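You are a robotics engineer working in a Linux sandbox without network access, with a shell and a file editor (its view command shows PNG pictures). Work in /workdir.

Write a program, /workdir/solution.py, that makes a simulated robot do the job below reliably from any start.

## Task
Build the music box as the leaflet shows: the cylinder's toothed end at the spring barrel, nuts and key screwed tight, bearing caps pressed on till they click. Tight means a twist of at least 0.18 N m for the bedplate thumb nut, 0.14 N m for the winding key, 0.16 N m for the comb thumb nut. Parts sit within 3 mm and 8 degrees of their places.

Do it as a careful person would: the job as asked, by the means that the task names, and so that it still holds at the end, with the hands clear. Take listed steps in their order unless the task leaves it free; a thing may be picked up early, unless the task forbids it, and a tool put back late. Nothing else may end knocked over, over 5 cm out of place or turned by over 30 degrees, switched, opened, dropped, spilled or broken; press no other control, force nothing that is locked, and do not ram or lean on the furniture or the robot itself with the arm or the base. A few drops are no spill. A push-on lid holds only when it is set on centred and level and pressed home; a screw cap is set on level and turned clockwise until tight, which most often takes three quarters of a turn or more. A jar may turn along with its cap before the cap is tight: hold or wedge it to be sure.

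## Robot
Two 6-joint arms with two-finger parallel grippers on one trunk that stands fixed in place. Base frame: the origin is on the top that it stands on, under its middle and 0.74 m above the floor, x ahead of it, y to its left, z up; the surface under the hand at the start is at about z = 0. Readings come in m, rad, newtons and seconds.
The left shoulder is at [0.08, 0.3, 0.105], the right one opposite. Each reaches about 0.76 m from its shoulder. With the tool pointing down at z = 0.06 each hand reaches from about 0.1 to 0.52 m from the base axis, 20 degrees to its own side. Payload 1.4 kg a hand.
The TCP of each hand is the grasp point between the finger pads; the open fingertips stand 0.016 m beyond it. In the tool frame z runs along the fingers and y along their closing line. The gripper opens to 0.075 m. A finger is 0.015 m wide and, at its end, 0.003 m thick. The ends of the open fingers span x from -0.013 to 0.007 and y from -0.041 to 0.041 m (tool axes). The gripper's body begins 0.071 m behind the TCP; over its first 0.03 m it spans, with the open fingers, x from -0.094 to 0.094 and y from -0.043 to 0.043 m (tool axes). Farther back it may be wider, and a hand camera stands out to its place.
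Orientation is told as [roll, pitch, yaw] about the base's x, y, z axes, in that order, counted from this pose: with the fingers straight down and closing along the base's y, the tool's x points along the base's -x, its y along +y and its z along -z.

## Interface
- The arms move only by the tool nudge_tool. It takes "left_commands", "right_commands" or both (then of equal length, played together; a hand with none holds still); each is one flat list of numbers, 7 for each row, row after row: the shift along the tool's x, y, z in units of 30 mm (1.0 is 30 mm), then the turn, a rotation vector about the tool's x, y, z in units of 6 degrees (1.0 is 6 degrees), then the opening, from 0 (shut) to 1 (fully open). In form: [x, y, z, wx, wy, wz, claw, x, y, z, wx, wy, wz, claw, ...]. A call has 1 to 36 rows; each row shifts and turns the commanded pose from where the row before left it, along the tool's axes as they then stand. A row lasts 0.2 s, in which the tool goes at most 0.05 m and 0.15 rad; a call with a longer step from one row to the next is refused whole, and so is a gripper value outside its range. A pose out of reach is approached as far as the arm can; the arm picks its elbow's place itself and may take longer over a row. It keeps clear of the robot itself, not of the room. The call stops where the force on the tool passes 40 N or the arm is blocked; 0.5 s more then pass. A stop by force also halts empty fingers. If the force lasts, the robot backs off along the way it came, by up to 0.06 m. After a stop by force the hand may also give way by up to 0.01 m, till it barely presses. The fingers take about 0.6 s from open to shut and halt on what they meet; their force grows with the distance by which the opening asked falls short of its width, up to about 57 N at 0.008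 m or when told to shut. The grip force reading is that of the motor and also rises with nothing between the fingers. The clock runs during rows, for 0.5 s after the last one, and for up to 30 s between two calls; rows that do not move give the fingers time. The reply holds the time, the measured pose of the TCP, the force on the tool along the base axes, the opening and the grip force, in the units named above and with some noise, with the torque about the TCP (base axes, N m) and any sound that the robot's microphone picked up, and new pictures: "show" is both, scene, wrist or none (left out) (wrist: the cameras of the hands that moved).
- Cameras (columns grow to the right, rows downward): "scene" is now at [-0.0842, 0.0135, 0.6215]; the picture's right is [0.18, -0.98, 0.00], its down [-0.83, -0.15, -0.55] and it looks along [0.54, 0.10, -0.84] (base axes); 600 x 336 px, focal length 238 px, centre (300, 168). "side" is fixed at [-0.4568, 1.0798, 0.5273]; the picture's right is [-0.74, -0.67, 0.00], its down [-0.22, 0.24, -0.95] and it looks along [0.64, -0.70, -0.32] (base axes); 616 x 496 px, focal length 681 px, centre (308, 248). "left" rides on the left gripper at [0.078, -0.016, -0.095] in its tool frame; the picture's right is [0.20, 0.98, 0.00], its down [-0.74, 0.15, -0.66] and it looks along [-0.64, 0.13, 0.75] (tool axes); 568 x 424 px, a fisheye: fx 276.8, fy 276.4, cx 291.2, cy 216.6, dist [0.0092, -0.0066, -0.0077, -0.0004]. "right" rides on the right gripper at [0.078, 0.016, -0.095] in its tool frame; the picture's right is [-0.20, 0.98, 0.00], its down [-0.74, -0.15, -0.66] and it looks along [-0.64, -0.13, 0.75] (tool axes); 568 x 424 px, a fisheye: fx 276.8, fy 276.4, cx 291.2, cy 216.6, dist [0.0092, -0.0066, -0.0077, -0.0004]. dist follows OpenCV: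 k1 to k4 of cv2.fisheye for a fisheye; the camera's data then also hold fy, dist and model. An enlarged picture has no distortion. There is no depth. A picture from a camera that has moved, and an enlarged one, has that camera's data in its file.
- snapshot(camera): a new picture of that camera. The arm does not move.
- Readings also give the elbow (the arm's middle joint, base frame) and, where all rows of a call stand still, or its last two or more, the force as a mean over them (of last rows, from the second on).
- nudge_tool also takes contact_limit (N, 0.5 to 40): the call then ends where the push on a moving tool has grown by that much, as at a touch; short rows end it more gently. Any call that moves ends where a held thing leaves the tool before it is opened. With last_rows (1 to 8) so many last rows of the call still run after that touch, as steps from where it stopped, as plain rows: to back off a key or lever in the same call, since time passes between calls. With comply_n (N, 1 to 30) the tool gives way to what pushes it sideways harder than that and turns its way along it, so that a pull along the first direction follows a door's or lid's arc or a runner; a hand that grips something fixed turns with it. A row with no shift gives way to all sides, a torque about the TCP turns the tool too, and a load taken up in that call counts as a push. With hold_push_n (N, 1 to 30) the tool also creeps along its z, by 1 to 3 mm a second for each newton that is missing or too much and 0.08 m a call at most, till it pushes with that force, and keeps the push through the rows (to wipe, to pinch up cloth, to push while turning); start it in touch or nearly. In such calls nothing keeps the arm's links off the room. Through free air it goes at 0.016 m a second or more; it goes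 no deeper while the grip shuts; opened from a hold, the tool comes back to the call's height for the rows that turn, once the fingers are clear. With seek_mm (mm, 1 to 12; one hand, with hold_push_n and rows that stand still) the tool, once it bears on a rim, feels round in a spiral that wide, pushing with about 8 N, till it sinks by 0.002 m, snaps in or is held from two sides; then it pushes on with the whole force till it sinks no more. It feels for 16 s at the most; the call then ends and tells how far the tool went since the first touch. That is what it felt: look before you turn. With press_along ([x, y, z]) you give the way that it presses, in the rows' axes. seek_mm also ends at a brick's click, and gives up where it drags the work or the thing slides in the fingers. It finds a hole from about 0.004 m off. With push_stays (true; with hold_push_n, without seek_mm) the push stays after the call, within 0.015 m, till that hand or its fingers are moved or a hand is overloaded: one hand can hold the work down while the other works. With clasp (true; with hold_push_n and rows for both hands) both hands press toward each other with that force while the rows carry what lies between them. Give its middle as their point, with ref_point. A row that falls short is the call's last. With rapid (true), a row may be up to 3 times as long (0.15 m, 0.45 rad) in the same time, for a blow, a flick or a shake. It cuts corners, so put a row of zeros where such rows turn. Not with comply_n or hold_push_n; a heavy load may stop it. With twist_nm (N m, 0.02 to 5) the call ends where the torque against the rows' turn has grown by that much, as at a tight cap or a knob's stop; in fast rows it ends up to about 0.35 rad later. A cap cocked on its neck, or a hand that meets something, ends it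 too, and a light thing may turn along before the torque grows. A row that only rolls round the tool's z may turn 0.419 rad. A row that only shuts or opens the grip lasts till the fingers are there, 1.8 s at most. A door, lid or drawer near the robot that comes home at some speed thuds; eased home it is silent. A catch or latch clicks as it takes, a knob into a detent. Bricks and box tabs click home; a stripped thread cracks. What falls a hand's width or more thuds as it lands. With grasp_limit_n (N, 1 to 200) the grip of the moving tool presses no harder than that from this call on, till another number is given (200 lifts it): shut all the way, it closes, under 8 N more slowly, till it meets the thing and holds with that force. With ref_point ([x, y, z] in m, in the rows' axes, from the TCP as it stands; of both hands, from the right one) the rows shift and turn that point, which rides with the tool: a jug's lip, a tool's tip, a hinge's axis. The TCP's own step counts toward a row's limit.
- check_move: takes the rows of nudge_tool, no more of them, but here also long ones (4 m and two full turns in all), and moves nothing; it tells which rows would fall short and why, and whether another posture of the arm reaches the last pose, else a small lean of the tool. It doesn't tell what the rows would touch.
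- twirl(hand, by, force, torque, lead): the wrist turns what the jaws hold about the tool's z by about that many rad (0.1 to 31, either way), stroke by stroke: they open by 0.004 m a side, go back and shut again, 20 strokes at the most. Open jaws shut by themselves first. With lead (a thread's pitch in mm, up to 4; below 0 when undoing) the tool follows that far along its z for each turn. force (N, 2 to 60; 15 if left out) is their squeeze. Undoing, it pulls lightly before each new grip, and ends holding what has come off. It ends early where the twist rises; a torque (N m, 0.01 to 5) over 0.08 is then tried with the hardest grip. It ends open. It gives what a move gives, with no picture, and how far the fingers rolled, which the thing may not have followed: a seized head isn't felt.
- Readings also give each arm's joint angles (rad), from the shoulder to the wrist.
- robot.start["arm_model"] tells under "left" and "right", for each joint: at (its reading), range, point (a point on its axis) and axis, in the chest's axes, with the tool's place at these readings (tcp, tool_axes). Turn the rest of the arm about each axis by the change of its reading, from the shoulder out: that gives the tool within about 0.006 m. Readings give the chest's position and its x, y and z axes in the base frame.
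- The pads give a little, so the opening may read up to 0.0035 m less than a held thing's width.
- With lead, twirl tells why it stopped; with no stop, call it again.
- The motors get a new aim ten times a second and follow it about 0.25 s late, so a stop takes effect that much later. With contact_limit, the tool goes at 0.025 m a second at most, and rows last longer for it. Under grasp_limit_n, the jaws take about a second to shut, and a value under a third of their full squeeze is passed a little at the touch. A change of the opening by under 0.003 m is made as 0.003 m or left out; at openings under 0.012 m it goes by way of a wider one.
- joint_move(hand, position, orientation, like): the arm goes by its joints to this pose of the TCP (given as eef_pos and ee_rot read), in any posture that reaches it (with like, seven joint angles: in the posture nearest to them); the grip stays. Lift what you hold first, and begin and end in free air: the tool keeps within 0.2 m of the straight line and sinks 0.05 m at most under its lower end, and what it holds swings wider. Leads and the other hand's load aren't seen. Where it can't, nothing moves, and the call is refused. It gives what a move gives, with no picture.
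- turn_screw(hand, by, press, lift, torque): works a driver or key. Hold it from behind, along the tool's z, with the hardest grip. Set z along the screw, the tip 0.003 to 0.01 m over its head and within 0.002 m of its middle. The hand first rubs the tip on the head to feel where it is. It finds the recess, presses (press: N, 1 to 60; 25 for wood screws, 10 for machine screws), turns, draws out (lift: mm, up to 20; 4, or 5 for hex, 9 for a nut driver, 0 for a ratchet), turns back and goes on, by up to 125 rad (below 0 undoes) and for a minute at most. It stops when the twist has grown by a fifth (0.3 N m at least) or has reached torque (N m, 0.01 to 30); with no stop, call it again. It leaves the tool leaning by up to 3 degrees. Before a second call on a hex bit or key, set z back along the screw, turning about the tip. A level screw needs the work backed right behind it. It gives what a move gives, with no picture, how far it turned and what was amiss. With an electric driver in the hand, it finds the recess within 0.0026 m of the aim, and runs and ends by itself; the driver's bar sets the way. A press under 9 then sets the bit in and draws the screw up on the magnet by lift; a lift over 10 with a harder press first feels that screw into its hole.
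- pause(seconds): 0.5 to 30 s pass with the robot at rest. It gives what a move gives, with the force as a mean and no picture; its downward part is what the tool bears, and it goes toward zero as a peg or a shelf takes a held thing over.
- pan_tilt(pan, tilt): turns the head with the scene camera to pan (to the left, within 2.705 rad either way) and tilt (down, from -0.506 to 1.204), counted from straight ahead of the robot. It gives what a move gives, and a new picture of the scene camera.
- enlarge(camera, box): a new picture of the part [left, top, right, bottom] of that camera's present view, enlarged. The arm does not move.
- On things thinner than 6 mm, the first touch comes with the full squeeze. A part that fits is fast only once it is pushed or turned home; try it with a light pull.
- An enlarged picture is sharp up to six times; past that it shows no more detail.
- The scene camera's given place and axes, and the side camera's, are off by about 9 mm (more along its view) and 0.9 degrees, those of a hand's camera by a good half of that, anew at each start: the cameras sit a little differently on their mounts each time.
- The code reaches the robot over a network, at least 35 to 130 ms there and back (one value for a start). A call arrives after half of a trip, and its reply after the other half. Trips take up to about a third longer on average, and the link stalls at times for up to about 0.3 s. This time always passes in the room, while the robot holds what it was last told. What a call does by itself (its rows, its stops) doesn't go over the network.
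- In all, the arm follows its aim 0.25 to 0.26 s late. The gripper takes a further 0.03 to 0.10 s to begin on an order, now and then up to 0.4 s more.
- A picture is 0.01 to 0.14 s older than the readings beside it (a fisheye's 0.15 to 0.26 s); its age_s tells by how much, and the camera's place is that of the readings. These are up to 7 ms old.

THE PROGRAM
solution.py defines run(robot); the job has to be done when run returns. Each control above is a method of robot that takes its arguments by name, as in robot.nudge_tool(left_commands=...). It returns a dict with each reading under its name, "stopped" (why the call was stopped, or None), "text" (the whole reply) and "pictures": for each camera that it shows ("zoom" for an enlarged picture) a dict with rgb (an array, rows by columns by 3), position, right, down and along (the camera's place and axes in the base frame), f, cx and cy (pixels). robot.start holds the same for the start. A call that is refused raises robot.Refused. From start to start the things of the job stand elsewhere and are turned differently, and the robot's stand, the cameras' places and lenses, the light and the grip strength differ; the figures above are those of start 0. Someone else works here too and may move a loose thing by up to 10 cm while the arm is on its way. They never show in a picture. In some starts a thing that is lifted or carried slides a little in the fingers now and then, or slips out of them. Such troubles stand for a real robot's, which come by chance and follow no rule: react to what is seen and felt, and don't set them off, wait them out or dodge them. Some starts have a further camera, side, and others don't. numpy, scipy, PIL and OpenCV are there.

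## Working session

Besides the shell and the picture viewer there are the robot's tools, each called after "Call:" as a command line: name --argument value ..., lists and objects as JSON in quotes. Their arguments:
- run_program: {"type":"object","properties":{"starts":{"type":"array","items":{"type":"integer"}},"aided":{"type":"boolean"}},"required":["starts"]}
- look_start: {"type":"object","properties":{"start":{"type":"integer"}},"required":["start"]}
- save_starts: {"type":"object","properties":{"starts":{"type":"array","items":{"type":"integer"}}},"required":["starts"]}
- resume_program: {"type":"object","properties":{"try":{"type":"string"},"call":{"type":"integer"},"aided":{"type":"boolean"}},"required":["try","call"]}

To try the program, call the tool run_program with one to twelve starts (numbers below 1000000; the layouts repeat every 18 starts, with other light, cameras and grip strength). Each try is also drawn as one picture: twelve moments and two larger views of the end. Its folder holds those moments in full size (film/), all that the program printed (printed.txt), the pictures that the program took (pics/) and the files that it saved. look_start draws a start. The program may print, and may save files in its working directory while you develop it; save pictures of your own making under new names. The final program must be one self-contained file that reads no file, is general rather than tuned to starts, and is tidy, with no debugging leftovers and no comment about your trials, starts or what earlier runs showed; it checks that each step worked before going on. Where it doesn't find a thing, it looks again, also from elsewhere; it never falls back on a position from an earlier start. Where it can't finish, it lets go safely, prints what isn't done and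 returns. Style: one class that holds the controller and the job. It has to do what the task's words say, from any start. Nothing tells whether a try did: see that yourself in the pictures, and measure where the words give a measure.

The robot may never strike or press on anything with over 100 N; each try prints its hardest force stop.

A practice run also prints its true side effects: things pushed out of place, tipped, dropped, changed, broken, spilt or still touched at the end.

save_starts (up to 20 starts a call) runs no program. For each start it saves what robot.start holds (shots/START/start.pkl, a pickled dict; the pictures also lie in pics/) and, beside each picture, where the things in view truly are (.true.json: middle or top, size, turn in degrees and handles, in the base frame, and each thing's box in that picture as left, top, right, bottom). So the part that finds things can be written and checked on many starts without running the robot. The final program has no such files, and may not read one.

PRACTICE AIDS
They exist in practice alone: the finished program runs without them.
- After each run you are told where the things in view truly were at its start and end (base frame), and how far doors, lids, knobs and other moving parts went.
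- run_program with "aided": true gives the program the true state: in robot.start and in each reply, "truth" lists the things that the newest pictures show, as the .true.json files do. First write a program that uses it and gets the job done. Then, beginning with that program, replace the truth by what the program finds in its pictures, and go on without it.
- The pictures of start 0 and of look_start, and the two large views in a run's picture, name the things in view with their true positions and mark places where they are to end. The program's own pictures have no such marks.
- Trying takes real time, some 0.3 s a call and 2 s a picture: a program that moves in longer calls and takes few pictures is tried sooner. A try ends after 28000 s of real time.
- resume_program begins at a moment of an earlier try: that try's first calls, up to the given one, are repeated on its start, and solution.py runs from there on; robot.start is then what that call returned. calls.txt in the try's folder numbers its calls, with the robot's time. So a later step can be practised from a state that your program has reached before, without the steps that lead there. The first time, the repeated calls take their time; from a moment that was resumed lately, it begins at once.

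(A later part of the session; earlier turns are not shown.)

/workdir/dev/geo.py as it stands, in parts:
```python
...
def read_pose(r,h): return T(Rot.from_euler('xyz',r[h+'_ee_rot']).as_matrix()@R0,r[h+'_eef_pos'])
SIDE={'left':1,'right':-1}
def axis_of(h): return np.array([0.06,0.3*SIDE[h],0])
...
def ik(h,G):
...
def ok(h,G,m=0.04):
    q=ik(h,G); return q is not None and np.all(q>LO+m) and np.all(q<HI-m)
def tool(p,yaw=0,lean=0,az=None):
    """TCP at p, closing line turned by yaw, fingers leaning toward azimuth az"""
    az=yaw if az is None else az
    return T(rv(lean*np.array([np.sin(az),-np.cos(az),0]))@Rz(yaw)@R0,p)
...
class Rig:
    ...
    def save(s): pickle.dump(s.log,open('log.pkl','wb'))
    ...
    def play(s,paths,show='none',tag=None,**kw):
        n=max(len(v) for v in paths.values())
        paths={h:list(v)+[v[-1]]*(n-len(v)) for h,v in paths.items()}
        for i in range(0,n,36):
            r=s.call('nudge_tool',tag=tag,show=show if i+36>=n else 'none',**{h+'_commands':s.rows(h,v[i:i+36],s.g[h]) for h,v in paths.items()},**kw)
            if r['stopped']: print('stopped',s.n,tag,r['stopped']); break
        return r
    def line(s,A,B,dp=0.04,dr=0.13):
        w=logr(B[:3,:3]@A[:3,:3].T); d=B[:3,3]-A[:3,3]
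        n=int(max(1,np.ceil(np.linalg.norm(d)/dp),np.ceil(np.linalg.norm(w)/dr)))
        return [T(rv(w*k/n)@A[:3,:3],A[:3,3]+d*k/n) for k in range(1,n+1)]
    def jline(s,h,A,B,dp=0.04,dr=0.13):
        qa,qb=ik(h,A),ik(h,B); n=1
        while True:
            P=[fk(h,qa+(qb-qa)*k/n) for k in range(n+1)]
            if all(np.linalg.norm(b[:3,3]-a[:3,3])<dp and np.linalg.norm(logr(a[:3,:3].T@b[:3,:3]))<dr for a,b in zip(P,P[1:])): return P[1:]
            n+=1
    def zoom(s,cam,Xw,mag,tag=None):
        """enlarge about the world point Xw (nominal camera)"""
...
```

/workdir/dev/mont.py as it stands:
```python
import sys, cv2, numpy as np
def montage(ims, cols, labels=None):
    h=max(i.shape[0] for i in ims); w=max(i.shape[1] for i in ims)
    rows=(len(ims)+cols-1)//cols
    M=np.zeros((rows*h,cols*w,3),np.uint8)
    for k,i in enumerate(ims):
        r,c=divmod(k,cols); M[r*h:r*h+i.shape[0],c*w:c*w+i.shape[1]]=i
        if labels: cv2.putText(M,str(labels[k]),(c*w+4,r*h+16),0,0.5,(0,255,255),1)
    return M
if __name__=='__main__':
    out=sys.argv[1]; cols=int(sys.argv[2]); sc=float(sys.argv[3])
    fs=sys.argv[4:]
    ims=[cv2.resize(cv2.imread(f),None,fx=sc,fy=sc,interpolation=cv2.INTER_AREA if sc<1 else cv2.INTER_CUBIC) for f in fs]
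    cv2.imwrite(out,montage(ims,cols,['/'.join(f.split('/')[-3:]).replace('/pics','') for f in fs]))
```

```bash
cd /workdir; cat > dev/plot.py <<'E'
import numpy as np, cv2
from mont import montage
COL=[(0,0,220),(0,150,0),(220,0,0),(0,160,220),(200,0,200),(150,150,0),(0,0,0),(120,120,120)]
def panel(series,title='',w=300,h=220,xl=None,yl=None,line=False):
    im=np.full((h,w,3),255,np.uint8)
    X=np.concatenate([np.ravel(s[0]) for s in series]); Y=np.concatenate([np.ravel(s[1]) for s in series])
    xl=xl or (np.nanmin(X),np.nanmax(X)+1e-9); yl=yl or (np.nanmin(Y),np.nanmax(Y)+1e-9)
    fx=lambda x:int(30+(x-xl[0])/(xl[1]-xl[0])*(w-38)); fy=lambda y:int(h-16-(y-yl[0])/(yl[1]-yl[0])*(h-32))
    def ticks(l):
        st=10**np.floor(np.log10((l[1]-l[0])/3)); st*=[m for m in (1,2,5,10) if (l[1]-l[0])/(st*m)<=7][0]
        return np.arange(np.ceil(l[0]/st),np.floor(l[1]/st)+1)*st
    for t in ticks(xl): cv2.line(im,(fx(t),16),(fx(t),h-16),(220,)*3 if abs(t)>1e-12 else (150,)*3); cv2.putText(im,'%g'%round(t,6),(fx(t)-8,h-4),0,0.33,(0,0,0))
    for t in ticks(yl): cv2.line(im,(30,fy(t)),(w-8,fy(t)),(220,)*3 if abs(t)>1e-12 else (150,)*3); cv2.putText(im,'%g'%round(t,6),(1,fy(t)+3),0,0.33,(0,0,0))
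    for k,(x,y) in enumerate(series):
        P=[(fx(a),fy(b)) for a,b in zip(x,y) if np.isfinite(a+b)]
        for p in P: cv2.circle(im,p,1,COL[k%8],-1)
        if line and P: cv2.polylines(im,[np.array(P)],False,COL[k%8])
    cv2.putText(im,title,(32,12),0,0.42,(0,0,0)); return im
E
cat > dev/a2.py <<'E'
import sys; sys.path.insert(0,'dev')
from geo import *; from plot import *
ims=[]
for mode in ('step','pulse','pulse2','ramp'):
  for j in range(6):
    ser=[]
    for st in (0,1):
      log=pickle.load(open(f'runs/005_start{st}/log.pkl','rb'))
      for h in SIDE:
        x=[];y=[]
        for a,b in zip(log,log[1:]):
            if 'next' in a and a['next'][h][0]==mode:
                _,q,e,n=a['next'][h]; q2=ik(h,read_pose(b,h))
                x.append(e[j]*1e3*(2 if mode=='ramp' else 1)); y.append((q2-q)[j]*1e3 if mode!='ramp' else (q+2*e-q2)[j]*1e3)
        ser.append((x,y))
    ims.append(panel(ser,f'{mode} J{j+1}'))
cv2.imwrite('dev/m1.png',montage(ims,6))
E
python3 dev/a2.py
```

```text
(no output)
```

View /workdir/dev/m1.png

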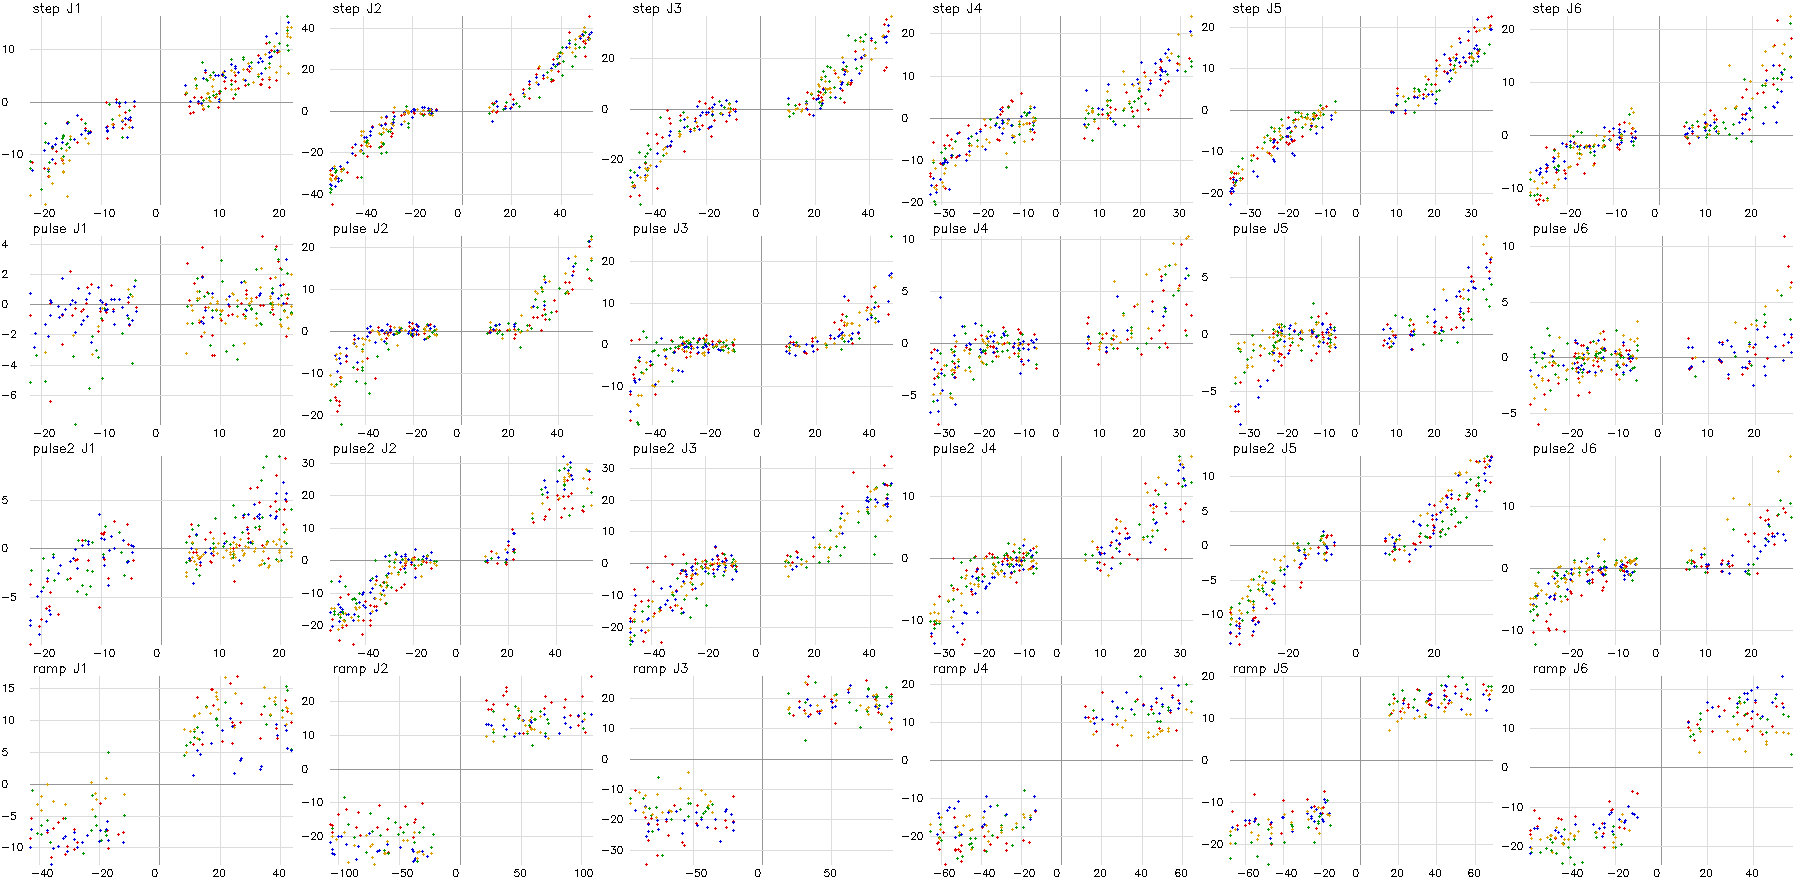

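```bash
cd /workdir; cat > solution.py <<'E'
import sys,json,glob; sys.path.insert(0,'/workdir/dev')
from geo import *
def run(robot):
    s=Rig(robot); rng=np.random.default_rng(1)
    print([k for k in robot.start if 'ruth' in k])
    th={}
    for f in glob.glob('/workdir/shots/10/pics/*.true.json'):
        for t in json.load(open(f))['things']: th[(t['name'],tuple(t['centre']))]=t
    def goto(h,G,show='none',tag=None):
        P=s.jline(h,s.C[h],G)
        for k,M in enumerate(P[:-1]):
            if M[2,3]<0.10: M[2,3]=0.10
        Q=[];A=s.C[h]
        for M in P: Q+=s.line(A,M,0.049,0.149);A=M
        return s.play({h:Q+[G]},show=show,tag=tag)
    done=set()
    for (n,c),t in sorted(th.items(),key=lambda k:k[0][1][1]):
        c=np.array(c); h='left' if c[1]>0 else 'right'
        if n in done or n=='bedplate': continue
        done.add(n); d=c-axis_of(h); az=np.arctan2(d[1],d[0]); r=np.hypot(d[0],d[1])
        big=n in('pinned cylinder','steel comb')
        for lean,dy,back in ((0.0 if r<0.42 else 0.35,0,0.0),(0.5,0.0,-0.035),(0.1 if r<0.42 else 0.35,1.2,0.0)):
            u=np.array([np.cos(az+dy),np.sin(az+dy),0])
            G=tool([c[0],c[1],0.075 if lean<0.45 else 0.06]-u*(0.01+lean*0.09),az+dy,lean,az)
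            if lean>=0.45: G=tool([c[0],c[1],0.065]-u*0.085,az,0.55)
            if not ok(h,G): print('skip',n,lean,dy); continue
            goto(h,G,tag=n); s.zoom(h,c,2.0 if big else 4,tag=n)
    s.save()
E
```

```text
(no output)
```

Call:
run_program --starts '[10]' --aided true

```text
start 10: the program ran to its end; ended at 70 s after 70 calls; force stops 0; side effects: none; picture: runs/006_start10/film.png
truly, at the start (base frame, m): bedplate middle [0.42, 0.235, 0.026], turned -90.0 degrees; spring barrel middle [0.237, 0.283, 0.012], turned -107.0 degrees; pinned cylinder middle [0.387, -0.27, 0.018], turned 11.0 degrees; steel comb middle [0.567, -0.518, 0.006], turned -130.0 degrees; governor middle [0.254, -0.254, 0.024], turned 174.0 degrees; governor fan middle [0.316, -0.346, 0.007], turned 149.0 degrees; large bell middle [0.111, -0.148, 0.013], turned -29.0 degrees; middle bell middle [0.355, -0.453, 0.013], turned 106.0 degrees; small bell middle [0.183, -0.319, 0.013], turned 101.0 degrees; bedplate thumb nut middle [0.314, 0.153, 0.009], turned -11.0 degrees; bedplate thumb nut middle [0.313, 0.245, 0.009], turned -92.0 degrees; winding key middle [0.167, 0.089, 0.007], turned 45.0 degrees; bearing cap middle [0.267, 0.148, 0.008], turned 20.0 degrees; bearing cap middle [0.153, 0.21, 0.008], turned 117.0 degrees; comb thumb nut middle [0.464, -0.38, 0.009], turned 18.0 degrees; comb thumb nut middle [0.13, -0.436, 0.009], turned -96.0 degrees
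truly, at the end (base frame, m): bedplate middle [0.42, 0.235, 0.026], turned -90.0 degrees; spring barrel middle [0.237, 0.283, 0.012], turned -107.0 degrees; pinned cylinder middle [0.387, -0.27, 0.018], turned 11.0 degrees; steel comb middle [0.567, -0.518, 0.006], turned -130.0 degrees; governor middle [0.254, -0.254, 0.024], turned 174.0 degrees; governor fan middle [0.316, -0.346, 0.007], turned 149.0 degrees; large bell middle [0.111, -0.148, 0.013], turned -29.0 degrees; middle bell middle [0.355, -0.453, 0.013], turned 106.0 degrees; small bell middle [0.183, -0.319, 0.013], turned 101.0 degrees; bedplate thumb nut middle [0.314, 0.153, 0.009], turned -11.0 degrees; bedplate thumb nut middle [0.313, 0.245, 0.009], turned -92.0 degrees; winding key middle [0.167, 0.089, 0.007], turned 45.0 degrees; bearing cap middle [0.267, 0.148, 0.008], turned 20.0 degrees; bearing cap middle [0.153, 0.21, 0.008], turned 117.0 degrees; comb thumb nut middle [0.464, -0.38, 0.009], turned 18.0 degrees; comb thumb nut middle [0.13, -0.436, 0.009], turned -96.0 degrees
['truth']
skip small bell 0.5 0.0
```

```bash
cd /workdir; ls runs/006_start10/p0*zoom.png | wc -l; F=(runs/006_start10/p0*zoom.png); python3 dev/mont.py dev/m1.png 3 1 ${F[@]:0:9}; python3 dev/mont.py dev/m2.png 3 1 ${F[@]:9:12};  python3 dev/mont.py dev/m3.png 3 1 ${F[@]:21:15}
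```

```text
35
```

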